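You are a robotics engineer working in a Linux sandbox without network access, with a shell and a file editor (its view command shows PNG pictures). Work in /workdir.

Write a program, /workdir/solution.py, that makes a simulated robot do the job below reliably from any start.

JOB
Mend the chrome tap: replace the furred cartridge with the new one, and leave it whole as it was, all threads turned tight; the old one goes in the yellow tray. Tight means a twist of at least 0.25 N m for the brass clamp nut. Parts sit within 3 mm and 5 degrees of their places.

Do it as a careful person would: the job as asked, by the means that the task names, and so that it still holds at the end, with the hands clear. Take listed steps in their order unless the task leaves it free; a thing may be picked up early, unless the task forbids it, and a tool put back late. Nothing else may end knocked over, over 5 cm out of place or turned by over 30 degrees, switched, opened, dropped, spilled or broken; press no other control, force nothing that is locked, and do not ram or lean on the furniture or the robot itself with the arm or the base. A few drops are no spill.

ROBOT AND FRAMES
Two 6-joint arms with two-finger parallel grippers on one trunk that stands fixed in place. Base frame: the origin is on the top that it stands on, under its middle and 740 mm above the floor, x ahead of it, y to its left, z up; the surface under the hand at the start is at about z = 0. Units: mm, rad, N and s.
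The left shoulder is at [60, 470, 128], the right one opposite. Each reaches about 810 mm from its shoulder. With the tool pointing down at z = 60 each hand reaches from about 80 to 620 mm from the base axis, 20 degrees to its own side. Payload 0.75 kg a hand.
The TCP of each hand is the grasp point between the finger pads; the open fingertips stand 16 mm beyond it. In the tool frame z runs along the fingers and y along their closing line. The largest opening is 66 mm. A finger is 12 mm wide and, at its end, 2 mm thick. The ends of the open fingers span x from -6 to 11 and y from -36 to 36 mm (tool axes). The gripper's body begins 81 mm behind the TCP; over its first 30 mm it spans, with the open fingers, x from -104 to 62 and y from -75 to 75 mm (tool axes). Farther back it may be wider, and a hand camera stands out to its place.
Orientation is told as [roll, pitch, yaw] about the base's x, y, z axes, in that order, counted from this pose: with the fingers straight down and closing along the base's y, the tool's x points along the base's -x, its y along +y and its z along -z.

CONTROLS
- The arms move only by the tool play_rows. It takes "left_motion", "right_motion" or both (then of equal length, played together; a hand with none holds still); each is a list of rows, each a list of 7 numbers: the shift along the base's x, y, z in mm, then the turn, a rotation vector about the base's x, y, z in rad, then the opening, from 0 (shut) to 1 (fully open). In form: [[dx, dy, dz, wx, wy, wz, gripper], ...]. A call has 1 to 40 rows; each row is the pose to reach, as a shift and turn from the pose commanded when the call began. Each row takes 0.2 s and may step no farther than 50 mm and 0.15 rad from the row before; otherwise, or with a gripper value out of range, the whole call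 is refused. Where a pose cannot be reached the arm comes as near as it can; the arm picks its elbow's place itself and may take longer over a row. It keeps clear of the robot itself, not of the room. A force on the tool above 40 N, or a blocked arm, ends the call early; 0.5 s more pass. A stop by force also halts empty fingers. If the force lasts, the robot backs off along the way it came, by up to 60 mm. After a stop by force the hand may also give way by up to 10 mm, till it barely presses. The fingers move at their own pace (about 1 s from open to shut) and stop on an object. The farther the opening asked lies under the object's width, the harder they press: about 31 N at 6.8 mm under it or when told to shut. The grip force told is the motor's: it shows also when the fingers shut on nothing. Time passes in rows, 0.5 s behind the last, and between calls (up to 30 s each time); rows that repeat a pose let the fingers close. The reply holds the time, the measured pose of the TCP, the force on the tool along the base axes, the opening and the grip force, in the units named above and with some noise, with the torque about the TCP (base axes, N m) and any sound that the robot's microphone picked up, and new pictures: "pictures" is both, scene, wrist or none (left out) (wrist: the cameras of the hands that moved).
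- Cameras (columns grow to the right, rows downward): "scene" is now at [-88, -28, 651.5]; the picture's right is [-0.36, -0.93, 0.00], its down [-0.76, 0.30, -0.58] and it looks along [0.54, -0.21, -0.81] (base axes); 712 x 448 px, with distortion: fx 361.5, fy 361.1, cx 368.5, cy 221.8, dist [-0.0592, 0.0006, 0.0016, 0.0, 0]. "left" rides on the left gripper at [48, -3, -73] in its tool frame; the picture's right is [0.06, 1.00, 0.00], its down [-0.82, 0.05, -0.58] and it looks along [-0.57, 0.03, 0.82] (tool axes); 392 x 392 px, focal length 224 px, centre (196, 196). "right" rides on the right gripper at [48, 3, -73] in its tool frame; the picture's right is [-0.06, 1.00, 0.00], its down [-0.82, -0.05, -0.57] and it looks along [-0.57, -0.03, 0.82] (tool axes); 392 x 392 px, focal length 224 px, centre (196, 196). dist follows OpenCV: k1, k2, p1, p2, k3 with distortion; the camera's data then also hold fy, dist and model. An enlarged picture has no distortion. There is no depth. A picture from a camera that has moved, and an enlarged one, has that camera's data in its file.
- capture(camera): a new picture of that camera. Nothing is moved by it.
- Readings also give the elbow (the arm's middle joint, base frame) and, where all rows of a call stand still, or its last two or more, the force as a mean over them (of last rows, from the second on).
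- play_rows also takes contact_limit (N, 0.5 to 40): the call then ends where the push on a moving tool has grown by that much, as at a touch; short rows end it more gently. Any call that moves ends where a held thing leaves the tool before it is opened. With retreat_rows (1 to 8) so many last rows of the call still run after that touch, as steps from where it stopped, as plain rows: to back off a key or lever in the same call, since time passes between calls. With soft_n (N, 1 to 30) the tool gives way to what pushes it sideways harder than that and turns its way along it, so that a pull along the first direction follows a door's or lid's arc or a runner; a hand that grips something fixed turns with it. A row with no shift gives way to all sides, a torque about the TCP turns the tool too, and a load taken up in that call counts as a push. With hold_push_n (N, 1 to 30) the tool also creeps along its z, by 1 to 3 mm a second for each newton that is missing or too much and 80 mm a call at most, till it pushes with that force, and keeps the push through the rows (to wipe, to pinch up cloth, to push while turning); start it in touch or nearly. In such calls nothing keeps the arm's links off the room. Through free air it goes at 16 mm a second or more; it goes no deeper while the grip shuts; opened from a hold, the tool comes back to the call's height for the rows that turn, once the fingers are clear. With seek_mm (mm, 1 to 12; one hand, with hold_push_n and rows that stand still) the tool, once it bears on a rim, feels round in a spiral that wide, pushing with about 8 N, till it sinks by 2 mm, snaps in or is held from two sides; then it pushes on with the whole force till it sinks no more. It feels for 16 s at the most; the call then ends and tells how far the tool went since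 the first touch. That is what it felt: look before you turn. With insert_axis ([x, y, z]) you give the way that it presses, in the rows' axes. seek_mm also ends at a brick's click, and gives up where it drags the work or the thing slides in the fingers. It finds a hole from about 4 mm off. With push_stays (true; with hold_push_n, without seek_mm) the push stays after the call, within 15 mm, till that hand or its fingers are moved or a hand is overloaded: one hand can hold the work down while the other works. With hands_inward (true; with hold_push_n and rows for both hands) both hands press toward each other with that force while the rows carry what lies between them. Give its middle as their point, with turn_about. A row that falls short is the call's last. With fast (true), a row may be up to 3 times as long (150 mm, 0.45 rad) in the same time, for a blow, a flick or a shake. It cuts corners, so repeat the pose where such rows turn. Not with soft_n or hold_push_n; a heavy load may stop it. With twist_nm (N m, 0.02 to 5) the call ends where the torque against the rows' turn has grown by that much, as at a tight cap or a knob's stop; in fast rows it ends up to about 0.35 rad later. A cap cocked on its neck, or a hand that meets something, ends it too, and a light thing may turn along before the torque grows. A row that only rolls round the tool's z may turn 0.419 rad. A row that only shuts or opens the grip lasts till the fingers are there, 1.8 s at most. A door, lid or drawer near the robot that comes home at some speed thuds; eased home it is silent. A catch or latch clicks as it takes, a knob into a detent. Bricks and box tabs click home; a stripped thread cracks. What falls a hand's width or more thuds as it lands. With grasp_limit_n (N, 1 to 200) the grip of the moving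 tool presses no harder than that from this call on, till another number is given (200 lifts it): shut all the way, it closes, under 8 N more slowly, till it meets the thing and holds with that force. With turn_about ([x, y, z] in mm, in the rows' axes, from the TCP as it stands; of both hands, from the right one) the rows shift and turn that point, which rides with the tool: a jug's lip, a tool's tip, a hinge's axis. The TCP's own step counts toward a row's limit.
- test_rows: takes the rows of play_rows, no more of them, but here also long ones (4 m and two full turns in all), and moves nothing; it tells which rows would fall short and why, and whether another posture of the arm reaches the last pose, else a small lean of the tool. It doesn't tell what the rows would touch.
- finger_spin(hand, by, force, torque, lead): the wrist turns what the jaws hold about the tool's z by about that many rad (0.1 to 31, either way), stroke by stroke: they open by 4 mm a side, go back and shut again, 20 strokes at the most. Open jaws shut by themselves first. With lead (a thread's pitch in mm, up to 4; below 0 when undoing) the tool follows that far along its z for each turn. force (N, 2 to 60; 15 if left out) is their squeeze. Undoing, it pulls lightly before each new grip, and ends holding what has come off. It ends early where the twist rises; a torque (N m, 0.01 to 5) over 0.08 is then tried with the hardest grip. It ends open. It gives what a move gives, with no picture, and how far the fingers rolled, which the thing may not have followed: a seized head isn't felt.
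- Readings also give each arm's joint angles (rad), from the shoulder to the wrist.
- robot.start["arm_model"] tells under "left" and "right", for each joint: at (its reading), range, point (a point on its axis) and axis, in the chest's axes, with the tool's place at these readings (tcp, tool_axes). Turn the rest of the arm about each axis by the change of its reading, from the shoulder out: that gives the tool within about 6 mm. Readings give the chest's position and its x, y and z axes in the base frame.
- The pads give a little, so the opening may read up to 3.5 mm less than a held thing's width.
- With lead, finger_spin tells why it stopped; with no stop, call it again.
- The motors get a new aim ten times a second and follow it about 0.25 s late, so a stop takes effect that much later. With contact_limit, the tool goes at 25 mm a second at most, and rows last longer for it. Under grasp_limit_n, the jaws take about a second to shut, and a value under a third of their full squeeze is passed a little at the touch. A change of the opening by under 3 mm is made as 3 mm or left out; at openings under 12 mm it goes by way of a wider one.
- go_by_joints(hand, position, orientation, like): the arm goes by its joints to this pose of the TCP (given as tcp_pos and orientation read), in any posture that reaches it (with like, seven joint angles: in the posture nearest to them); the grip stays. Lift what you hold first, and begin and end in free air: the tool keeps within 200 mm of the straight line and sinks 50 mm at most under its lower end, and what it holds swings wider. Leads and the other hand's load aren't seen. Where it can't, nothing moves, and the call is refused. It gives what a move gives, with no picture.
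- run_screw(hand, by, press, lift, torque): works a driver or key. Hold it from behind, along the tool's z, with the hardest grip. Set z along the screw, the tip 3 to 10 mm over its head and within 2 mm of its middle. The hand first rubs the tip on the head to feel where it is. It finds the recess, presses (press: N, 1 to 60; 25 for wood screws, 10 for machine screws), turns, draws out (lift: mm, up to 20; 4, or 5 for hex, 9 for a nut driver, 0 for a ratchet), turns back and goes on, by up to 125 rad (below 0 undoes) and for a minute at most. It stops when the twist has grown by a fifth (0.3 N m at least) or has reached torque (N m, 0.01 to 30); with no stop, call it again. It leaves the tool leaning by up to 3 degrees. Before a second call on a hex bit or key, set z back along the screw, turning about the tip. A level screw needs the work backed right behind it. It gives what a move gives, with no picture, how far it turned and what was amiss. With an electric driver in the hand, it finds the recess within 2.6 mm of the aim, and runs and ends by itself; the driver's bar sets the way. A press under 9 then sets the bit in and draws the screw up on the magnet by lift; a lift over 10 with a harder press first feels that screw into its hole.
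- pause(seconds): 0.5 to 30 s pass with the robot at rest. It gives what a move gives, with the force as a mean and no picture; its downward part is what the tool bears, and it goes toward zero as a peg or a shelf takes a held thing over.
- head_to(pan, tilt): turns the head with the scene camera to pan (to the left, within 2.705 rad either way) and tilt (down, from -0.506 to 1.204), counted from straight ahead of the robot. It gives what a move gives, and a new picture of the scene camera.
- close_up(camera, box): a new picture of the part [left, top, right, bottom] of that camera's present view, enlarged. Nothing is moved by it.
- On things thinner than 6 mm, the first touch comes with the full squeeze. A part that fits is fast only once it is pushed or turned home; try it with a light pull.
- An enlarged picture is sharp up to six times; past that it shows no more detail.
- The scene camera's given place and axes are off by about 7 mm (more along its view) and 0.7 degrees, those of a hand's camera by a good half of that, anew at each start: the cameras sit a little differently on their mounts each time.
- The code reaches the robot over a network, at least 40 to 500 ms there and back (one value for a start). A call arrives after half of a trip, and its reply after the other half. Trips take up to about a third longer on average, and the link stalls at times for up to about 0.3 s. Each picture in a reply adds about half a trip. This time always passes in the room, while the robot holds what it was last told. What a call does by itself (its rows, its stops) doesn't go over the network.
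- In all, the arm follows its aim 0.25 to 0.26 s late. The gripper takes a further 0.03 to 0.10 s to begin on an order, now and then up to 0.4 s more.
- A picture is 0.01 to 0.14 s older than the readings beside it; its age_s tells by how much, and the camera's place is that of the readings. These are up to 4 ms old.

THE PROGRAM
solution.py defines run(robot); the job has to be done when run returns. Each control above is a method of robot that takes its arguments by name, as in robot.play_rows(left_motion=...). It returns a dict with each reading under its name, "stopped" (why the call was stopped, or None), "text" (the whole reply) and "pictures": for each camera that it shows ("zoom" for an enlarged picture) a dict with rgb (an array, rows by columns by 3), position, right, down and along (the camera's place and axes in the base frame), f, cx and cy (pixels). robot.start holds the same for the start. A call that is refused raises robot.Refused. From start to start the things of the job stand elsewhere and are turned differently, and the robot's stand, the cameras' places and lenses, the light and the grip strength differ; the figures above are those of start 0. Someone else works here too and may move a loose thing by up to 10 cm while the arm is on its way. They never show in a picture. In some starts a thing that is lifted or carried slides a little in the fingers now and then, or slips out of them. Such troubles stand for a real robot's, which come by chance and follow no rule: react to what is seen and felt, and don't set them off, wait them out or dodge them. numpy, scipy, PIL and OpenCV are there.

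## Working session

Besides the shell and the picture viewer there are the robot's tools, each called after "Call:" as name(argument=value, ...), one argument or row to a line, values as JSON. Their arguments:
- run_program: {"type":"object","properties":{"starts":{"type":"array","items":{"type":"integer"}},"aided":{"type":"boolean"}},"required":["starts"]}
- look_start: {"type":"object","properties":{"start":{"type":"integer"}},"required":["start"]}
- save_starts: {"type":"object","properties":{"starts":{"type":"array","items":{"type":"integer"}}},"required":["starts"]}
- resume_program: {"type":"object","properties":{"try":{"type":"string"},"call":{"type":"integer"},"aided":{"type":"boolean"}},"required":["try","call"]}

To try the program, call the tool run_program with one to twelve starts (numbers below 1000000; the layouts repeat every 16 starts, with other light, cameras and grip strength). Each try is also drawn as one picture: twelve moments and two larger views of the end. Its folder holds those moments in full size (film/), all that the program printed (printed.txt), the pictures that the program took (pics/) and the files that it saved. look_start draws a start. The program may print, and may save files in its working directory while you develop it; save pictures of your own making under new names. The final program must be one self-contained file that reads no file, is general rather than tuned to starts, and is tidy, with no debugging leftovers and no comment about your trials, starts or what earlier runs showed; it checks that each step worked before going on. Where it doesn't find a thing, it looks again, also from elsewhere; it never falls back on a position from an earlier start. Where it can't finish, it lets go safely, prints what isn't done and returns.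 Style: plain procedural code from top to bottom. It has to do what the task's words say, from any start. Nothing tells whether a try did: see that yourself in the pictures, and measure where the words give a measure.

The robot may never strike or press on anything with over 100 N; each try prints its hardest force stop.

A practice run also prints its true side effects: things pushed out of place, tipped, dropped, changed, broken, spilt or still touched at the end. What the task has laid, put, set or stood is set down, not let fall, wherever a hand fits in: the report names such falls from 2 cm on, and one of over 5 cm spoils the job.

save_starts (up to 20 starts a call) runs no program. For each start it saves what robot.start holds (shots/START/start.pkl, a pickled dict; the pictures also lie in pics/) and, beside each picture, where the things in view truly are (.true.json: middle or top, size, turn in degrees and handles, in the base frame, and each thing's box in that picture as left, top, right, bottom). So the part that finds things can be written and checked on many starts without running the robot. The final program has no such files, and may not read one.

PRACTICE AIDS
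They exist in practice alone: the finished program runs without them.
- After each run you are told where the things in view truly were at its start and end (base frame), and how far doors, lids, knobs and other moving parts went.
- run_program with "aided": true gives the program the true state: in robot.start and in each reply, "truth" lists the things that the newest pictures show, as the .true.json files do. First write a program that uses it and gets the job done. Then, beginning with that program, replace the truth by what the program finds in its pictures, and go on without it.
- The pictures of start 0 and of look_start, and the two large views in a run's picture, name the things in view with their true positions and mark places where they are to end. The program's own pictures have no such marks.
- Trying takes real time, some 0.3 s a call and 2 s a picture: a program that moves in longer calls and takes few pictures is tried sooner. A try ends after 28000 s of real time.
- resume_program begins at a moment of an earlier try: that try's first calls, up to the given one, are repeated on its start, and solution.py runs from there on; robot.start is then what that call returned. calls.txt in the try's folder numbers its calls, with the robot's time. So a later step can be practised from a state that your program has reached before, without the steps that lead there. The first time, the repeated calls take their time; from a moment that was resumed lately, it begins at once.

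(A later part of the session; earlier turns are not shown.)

Call:
run_program(
  starts=[190,191,192,193,194,195,196,197],
  aided=true,
)

```text
start 190: the program ran to its end; ended at 979 s after 772 calls; force stops 1, the hardest at 43 N; side effects: none; picture: runs/064_start190/film.png
truly, at the start (base frame, mm): new cartridge middle [390.0, -106.0, 49.0], turned -71.0 degrees; chrome shroud middle [390.0, 40.0, 120.0], turned -90.0 degrees; chrome tap lever middle [357.0, 40.0, 152.0], turned -90.0 degrees; yellow tray top [250.0, -175.0, 13.0], turned -90.0 degrees; yellow tray middle [250.0, -175.0, 24.0], turned -90.0 degrees; mixer tap body middle [344.0, 40.0, 62.0], turned -90.0 degrees; plumbing job board middle [350.0, 40.0, 14.0], turned -90.0 degrees; tap leaflet middle [620.0, 40.0, 133.0], turned -90.0 degrees
truly, at the end (base frame, mm): new cartridge middle [389.0, 41.0, 118.0], turned -89.0 degrees; chrome shroud middle [390.0, 41.0, 120.0], turned 128.0 degrees; chrome tap lever middle [357.0, 41.0, 152.0], turned -90.0 degrees; furred cartridge middle [253.0, -181.0, 25.0], turned 14.0 degrees; yellow tray top [250.0, -175.0, 13.0], turned -90.0 degrees; yellow tray middle [250.0, -175.0, 24.0], turned -90.0 degrees; mixer tap body middle [343.0, 41.0, 62.0], turned -90.0 degrees; plumbing job board middle [350.0, 40.0, 14.0], turned -90.0 degrees; tap leaflet middle [620.0, 40.0, 133.0], turned -90.0 degrees
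Setback: deliberate drop of the lever.
Setback: deliberate drop of the shroud.
Setback: deliberate drop of the nut.
Setback: deliberate drop of the lever.
The tap has its new cartridge and is whole again; the old one is in the tray.

start 191: the program ran to its end; ended at 1290 s after 954 calls; force stops 0; side effects: none; picture: runs/064_start191/film.png
truly, at the start (base frame, mm): new cartridge middle [367.0, -124.0, 49.0], turned -20.0 degrees; chrome shroud middle [390.0, 40.0, 120.0], turned -90.0 degrees; chrome tap lever middle [357.0, 40.0, 152.0], turned -90.0 degrees; yellow tray top [250.0, -175.0, 13.0], turned -90.0 degrees; yellow tray middle [250.0, -175.0, 24.0], turned -90.0 degrees; mixer tap body middle [344.0, 40.0, 62.0], turned -90.0 degrees; plumbing job board middle [350.0, 40.0, 14.0], turned -90.0 degrees; tap leaflet middle [623.0, 23.0, 133.0], turned -90.0 degrees
truly, at the end (base frame, mm): new cartridge middle [388.0, 43.0, 118.0], turned -93.0 degrees; brass clamp nut middle [388.0, 43.0, 119.0], turned -101.0 degrees; chrome shroud middle [385.0, 279.0, 28.0], turned 101.0 degrees; chrome tap lever middle [238.0, 251.0, 22.0], turned -149.0 degrees; furred cartridge middle [254.0, -181.0, 25.0], turned 19.0 degrees; yellow tray top [249.0, -174.0, 13.0], turned -90.0 degrees; yellow tray middle [249.0, -174.0, 24.0], turned -90.0 degrees; mixer tap body middle [341.0, 43.0, 62.0], turned -90.0 degrees; plumbing job board middle [349.0, 41.0, 14.0], turned -90.0 degrees
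Setback: deliberate drop of the lever.
Setback: deliberate drop of the nut.
Setback: deliberate drop of the shroud.
Stopped: the shroud does not go back on to the tap. Not done: put the shroud back; put the lever back.

start 192: the program ran to its end; ended at 1139 s after 821 calls; force stops 0; side effects: none; picture: runs/064_start192/film.png
truly, at the start (base frame, mm): new cartridge middle [375.0, -184.0, 49.0], turned 120.0 degrees; chrome shroud middle [290.0, 40.0, 120.0], turned -90.0 degrees; chrome tap lever middle [257.0, 40.0, 152.0], turned -90.0 degrees; yellow tray top [150.0, -175.0, 13.0], turned -90.0 degrees; mixer tap body middle [244.0, 40.0, 62.0], turned -90.0 degrees; plumbing job board middle [250.0, 40.0, 14.0], turned -90.0 degrees; tap leaflet middle [520.0, 40.0, 133.0], turned -90.0 degrees; yellow tray middle [150.0, -175.0, 24.0], turned -90.0 degrees
truly, at the end (base frame, mm): new cartridge middle [289.0, 41.0, 118.0], turned 89.0 degrees; chrome shroud middle [289.0, 41.0, 120.0], turned -92.0 degrees; chrome tap lever middle [256.0, 42.0, 152.0], turned -91.0 degrees; furred cartridge middle [149.0, -189.0, 25.0], turned -156.0 degrees; yellow tray top [150.0, -175.0, 13.0], turned -90.0 degrees; yellow tray middle [150.0, -175.0, 24.0], turned -90.0 degrees; mixer tap body middle [243.0, 41.0, 62.0], turned -90.0 degrees; plumbing job board middle [250.0, 40.0, 14.0], turned -90.0 degrees; tap leaflet middle [520.0, 40.0, 133.0], turned -90.0 degrees
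Setback: deliberate drop of the lever.
Setback: the lever slipped out of the fingers.
Setback: deliberate drop of the nut.
Setback: deliberate drop of the lever.
The tap has its new cartridge and is whole again; the old one is in the tray.

start 193: the program ran to its end; ended at 994 s after 783 calls; force stops 0; side effects: none; picture: runs/064_start193/film.png
truly, at the start (base frame, mm): new cartridge middle [405.0, -91.0, 49.0], turned 173.0 degrees; chrome shroud middle [390.0, 40.0, 120.0], turned -90.0 degrees; chrome tap lever middle [357.0, 40.0, 152.0], turned -90.0 degrees; yellow tray top [250.0, -175.0, 13.0], turned -90.0 degrees; yellow tray middle [250.0, -175.0, 24.0], turned -90.0 degrees; mixer tap body middle [344.0, 40.0, 62.0], turned -90.0 degrees; plumbing job board middle [350.0, 40.0, 14.0], turned -90.0 degrees; tap leaflet middle [624.0, 48.0, 133.0], turned -90.0 degrees
truly, at the end (base frame, mm): chrome shroud middle [389.0, 41.0, 120.0], turned -89.0 degrees; chrome tap lever middle [356.0, 41.0, 152.0], turned -90.0 degrees; furred cartridge middle [255.0, -183.0, 26.0], turned 17.0 degrees; yellow tray top [250.0, -175.0, 13.0], turned -90.0 degrees; yellow tray middle [250.0, -175.0, 24.0], turned -90.0 degrees; mixer tap body middle [343.0, 41.0, 62.0], turned -90.0 degrees; plumbing job board middle [350.0, 40.0, 14.0], turned -90.0 degrees; tap leaflet middle [624.0, 48.0, 133.0], turned -90.0 degrees
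Setback: deliberate drop of the lever.
Setback: deliberate drop of the nut.
Setback: deliberate drop of the lever.
The tap has its new cartridge and is whole again; the old one is in the tray.

start 194: the program ran to its end; ended at 1273 s after 812 calls; force stops 0; side effects: tp nut was dropped, not set down; tp lever was dropped, not set down; picture: runs/064_start194/film.png
truly, at the start (base frame, mm): new cartridge middle [485.0, -90.0, 49.0], turned -7.0 degrees; chrome shroud middle [390.0, 40.0, 120.0], turned -90.0 degrees; chrome tap lever middle [357.0, 40.0, 152.0], turned -90.0 degrees; yellow tray top [250.0, -175.0, 13.0], turned -90.0 degrees; yellow tray middle [250.0, -175.0, 24.0], turned -90.0 degrees; mixer tap body middle [344.0, 40.0, 62.0], turned -90.0 degrees; plumbing job board middle [350.0, 40.0, 14.0], turned -90.0 degrees; tap leaflet middle [620.0, 40.0, 133.0], turned -90.0 degrees
truly, at the end (base frame, mm): chrome shroud middle [389.0, 41.0, 120.0], turned -90.0 degrees; chrome tap lever middle [356.0, 42.0, 152.0], turned -91.0 degrees; furred cartridge middle [255.0, -182.0, 26.0], turned 20.0 degrees; yellow tray top [250.0, -175.0, 13.0], turned -90.0 degrees; yellow tray middle [250.0, -175.0, 24.0], turned -90.0 degrees; mixer tap body middle [343.0, 41.0, 62.0], turned -90.0 degrees; plumbing job board middle [350.0, 40.0, 14.0], turned -90.0 degrees
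Setback: deliberate drop of the lever.
Setback: deliberate drop of the nut.
Setback: deliberate drop of the lever.
The tap has its new cartridge and is whole again; the old one is in the tray.

start 195: the program ran to its end; ended at 496 s after 311 calls; force stops 0; side effects: none; picture: runs/064_start195/film.png
truly, at the start (base frame, mm): new cartridge middle [335.0, -122.0, 49.0], turned -19.0 degrees; chrome shroud middle [390.0, 40.0, 120.0], turned -90.0 degrees; chrome tap lever middle [357.0, 40.0, 152.0], turned -90.0 degrees; yellow tray top [250.0, -175.0, 13.0], turned -90.0 degrees; yellow tray middle [250.0, -175.0, 24.0], turned -90.0 degrees; mixer tap body middle [344.0, 40.0, 62.0], turned -90.0 degrees; plumbing job board middle [350.0, 40.0, 14.0], turned -90.0 degrees; tap leaflet middle [620.0, 40.0, 133.0], turned -90.0 degrees
truly, at the end (base frame, mm): new cartridge middle [335.0, -122.0, 49.0], turned -19.0 degrees; red thrust ring middle [389.0, 42.0, 125.0], turned -52.0 degrees; brass clamp nut middle [383.0, 269.0, 23.0], turned 114.0 degrees; chrome shroud middle [419.0, 301.0, 28.0], turned -98.0 degrees; chrome tap lever middle [273.0, 248.0, 22.0], turned 118.0 degrees; furred cartridge middle [389.0, 41.0, 118.0], turned -90.0 degrees; yellow tray top [250.0, -175.0, 13.0], turned -90.0 degrees; yellow tray middle [250.0, -175.0, 24.0], turned -90.0 degrees; mixer tap body middle [342.0, 41.0, 62.0], turned -90.0 degrees; plumbing job board middle [350.0, 40.0, 14.0], turned -90.0 degrees; tap leaflet middle [620.0, 40.0, 133.0], turned -90.0 degrees
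Setback: deliberate drop of the lever.
Setback: deliberate drop of the nut.
Stopped: the nut was not found after its fall. Not done: take the nut off; take the ring off; lay the old cartridge in the tray; put the new cartridge in; put the ring back; put the nut back; put the shroud back; put the lever back.

start 196: the program ran to its end; ended at 810 s after 655 calls; force stops 0; side effects: none; picture: runs/064_start196/film.png
truly, at the start (base frame, mm): new cartridge middle [456.0, -102.0, 49.0], turned -109.0 degrees; chrome shroud middle [390.0, 40.0, 120.0], turned -90.0 degrees; chrome tap lever middle [357.0, 40.0, 152.0], turned -90.0 degrees; yellow tray top [250.0, -175.0, 13.0], turned -90.0 degrees; yellow tray middle [250.0, -175.0, 24.0], turned -90.0 degrees; mixer tap body middle [344.0, 40.0, 62.0], turned -90.0 degrees; plumbing job board middle [350.0, 40.0, 14.0], turned -90.0 degrees; tap leaflet middle [620.0, 40.0, 133.0], turned -90.0 degrees
truly, at the end (base frame, mm): new cartridge middle [388.0, 42.0, 118.0], turned -90.0 degrees; brass clamp nut middle [389.0, 42.0, 119.0], turned 73.0 degrees; chrome shroud middle [354.0, 92.0, 48.0], turned -86.0 degrees; chrome tap lever middle [399.0, 255.0, 22.0], turned 156.0 degrees; furred cartridge middle [253.0, -184.0, 26.0], turned 17.0 degrees; yellow tray top [250.0, -175.0, 13.0], turned -90.0 degrees; yellow tray middle [250.0, -175.0, 24.0], turned -90.0 degrees; mixer tap body middle [342.0, 42.0, 62.0], turned -90.0 degrees; plumbing job board middle [350.0, 40.0, 14.0], turned -90.0 degrees; tap leaflet middle [620.0, 40.0, 133.0], turned -90.0 degrees
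Setback: deliberate drop of the lever.
Setback: deliberate drop of the nut.
Setback: deliberate drop of the shroud.
Setback: the fingers missed the shroud.
Setback: the fingers missed the shroud.
Setback: the fingers missed the shroud.
Setback: the fingers missed the shroud.
Setback: the fingers missed the shroud.
Setback: the fingers missed the shroud.
Stopped: the shroud does not come off. Not done: put the shroud back; put the lever back.

start 197: the program ran to its end; ended at 179 s after 110 calls; force stops 0; side effects: none; picture: runs/064_start197/film.png
truly, at the start (base frame, mm): new cartridge middle [370.0, -169.0, 49.0], turned -136.0 degrees; chrome shroud middle [290.0, -10.0, 120.0], turned -90.0 degrees; chrome tap lever middle [257.0, -10.0, 152.0], turned -90.0 degrees; yellow tray top [150.0, -225.0, 13.0], turned -90.0 degrees; mixer tap body middle [244.0, -10.0, 62.0], turned -90.0 degrees; plumbing job board middle [250.0, -10.0, 14.0], turned -90.0 degrees; tap leaflet middle [520.0, -10.0, 133.0], turned -90.0 degrees; yellow tray middle [150.0, -225.0, 24.0], turned -90.0 degrees
truly, at the end (base frame, mm): new cartridge middle [370.0, -169.0, 49.0], turned -136.0 degrees; chrome shroud middle [290.0, -10.0, 120.0], turned -90.0 degrees; chrome tap lever middle [225.0, 39.0, 42.0], turned -98.0 degrees; furred cartridge middle [290.0, -10.0, 118.0], turned -90.0 degrees; yellow tray top [150.0, -225.0, 13.0], turned -90.0 degrees; yellow tray middle [150.0, -225.0, 24.0], turned -90.0 degrees; mixer tap body middle [244.0, -10.0, 62.0], turned -90.0 degrees; plumbing job board middle [250.0, -10.0, 14.0], turned -90.0 degrees; tap leaflet middle [520.0, -10.0, 133.0], turned -90.0 degrees
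Setback: deliberate drop of the lever.
Stopped: the hand does not get at the fallen lever. Not done: take the lever off; take the shroud off; take the nut off; take the ring off; lay the old cartridge in the tray; put the new cartridge in; put the ring back; put the nut back; put the shroud back; put the lever back.
```

```bash
cd /workdir; ls dev; ls runs | tail -30; wc -l dev/final.py solution.py; cp dev/old/final_v57.py solution.py
```

```text
an.py
build.sh
devlog.py
drop.py
e11.py
e12.py
e13.py
e14.py
e15.py
e16.py
e17.py
e18.py
e19.py
e20.py
e21.py
e22.py
e23.py
e24.py
e30.py
e31.py
fd.py
ff.py
final.py
fl.sh
lab.py
lg.py
lib0.py
lint.py
m1.py
m2.py
old
plot.py
sheet.py
sum.sh
t30.py
t31.py
t32.py
t33.py
t34.py
t35.py
t36.py
t37.py
t38.py
t39.py
t40.py
t41.py
t42.py
t43.py
t44.py
t45.py
t46.py
t47.py
t50.py
t51.py
t52.py
t53.py
t60.py
t61.py
t62.py
t63.py
t64.py
t65.py
t66.py
t67.py
t68.py
t69.py
t70.py
tr.py
060_start1023
061_start170
061_start171
061_start172
061_start173
061_start174
061_start175
061_start176
061_start177
061_start178
061_start179
061_start180
061_start181
062_start170
063_start182
063_start183
063_start184
063_start185
063_start186
063_start187
063_start188
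063_start189
064_start190
064_start191
064_start192
064_start193
064_start194
064_start195
064_start196
064_start197
  1696 dev/final.py
  1819 solution.py
  3515 total
```

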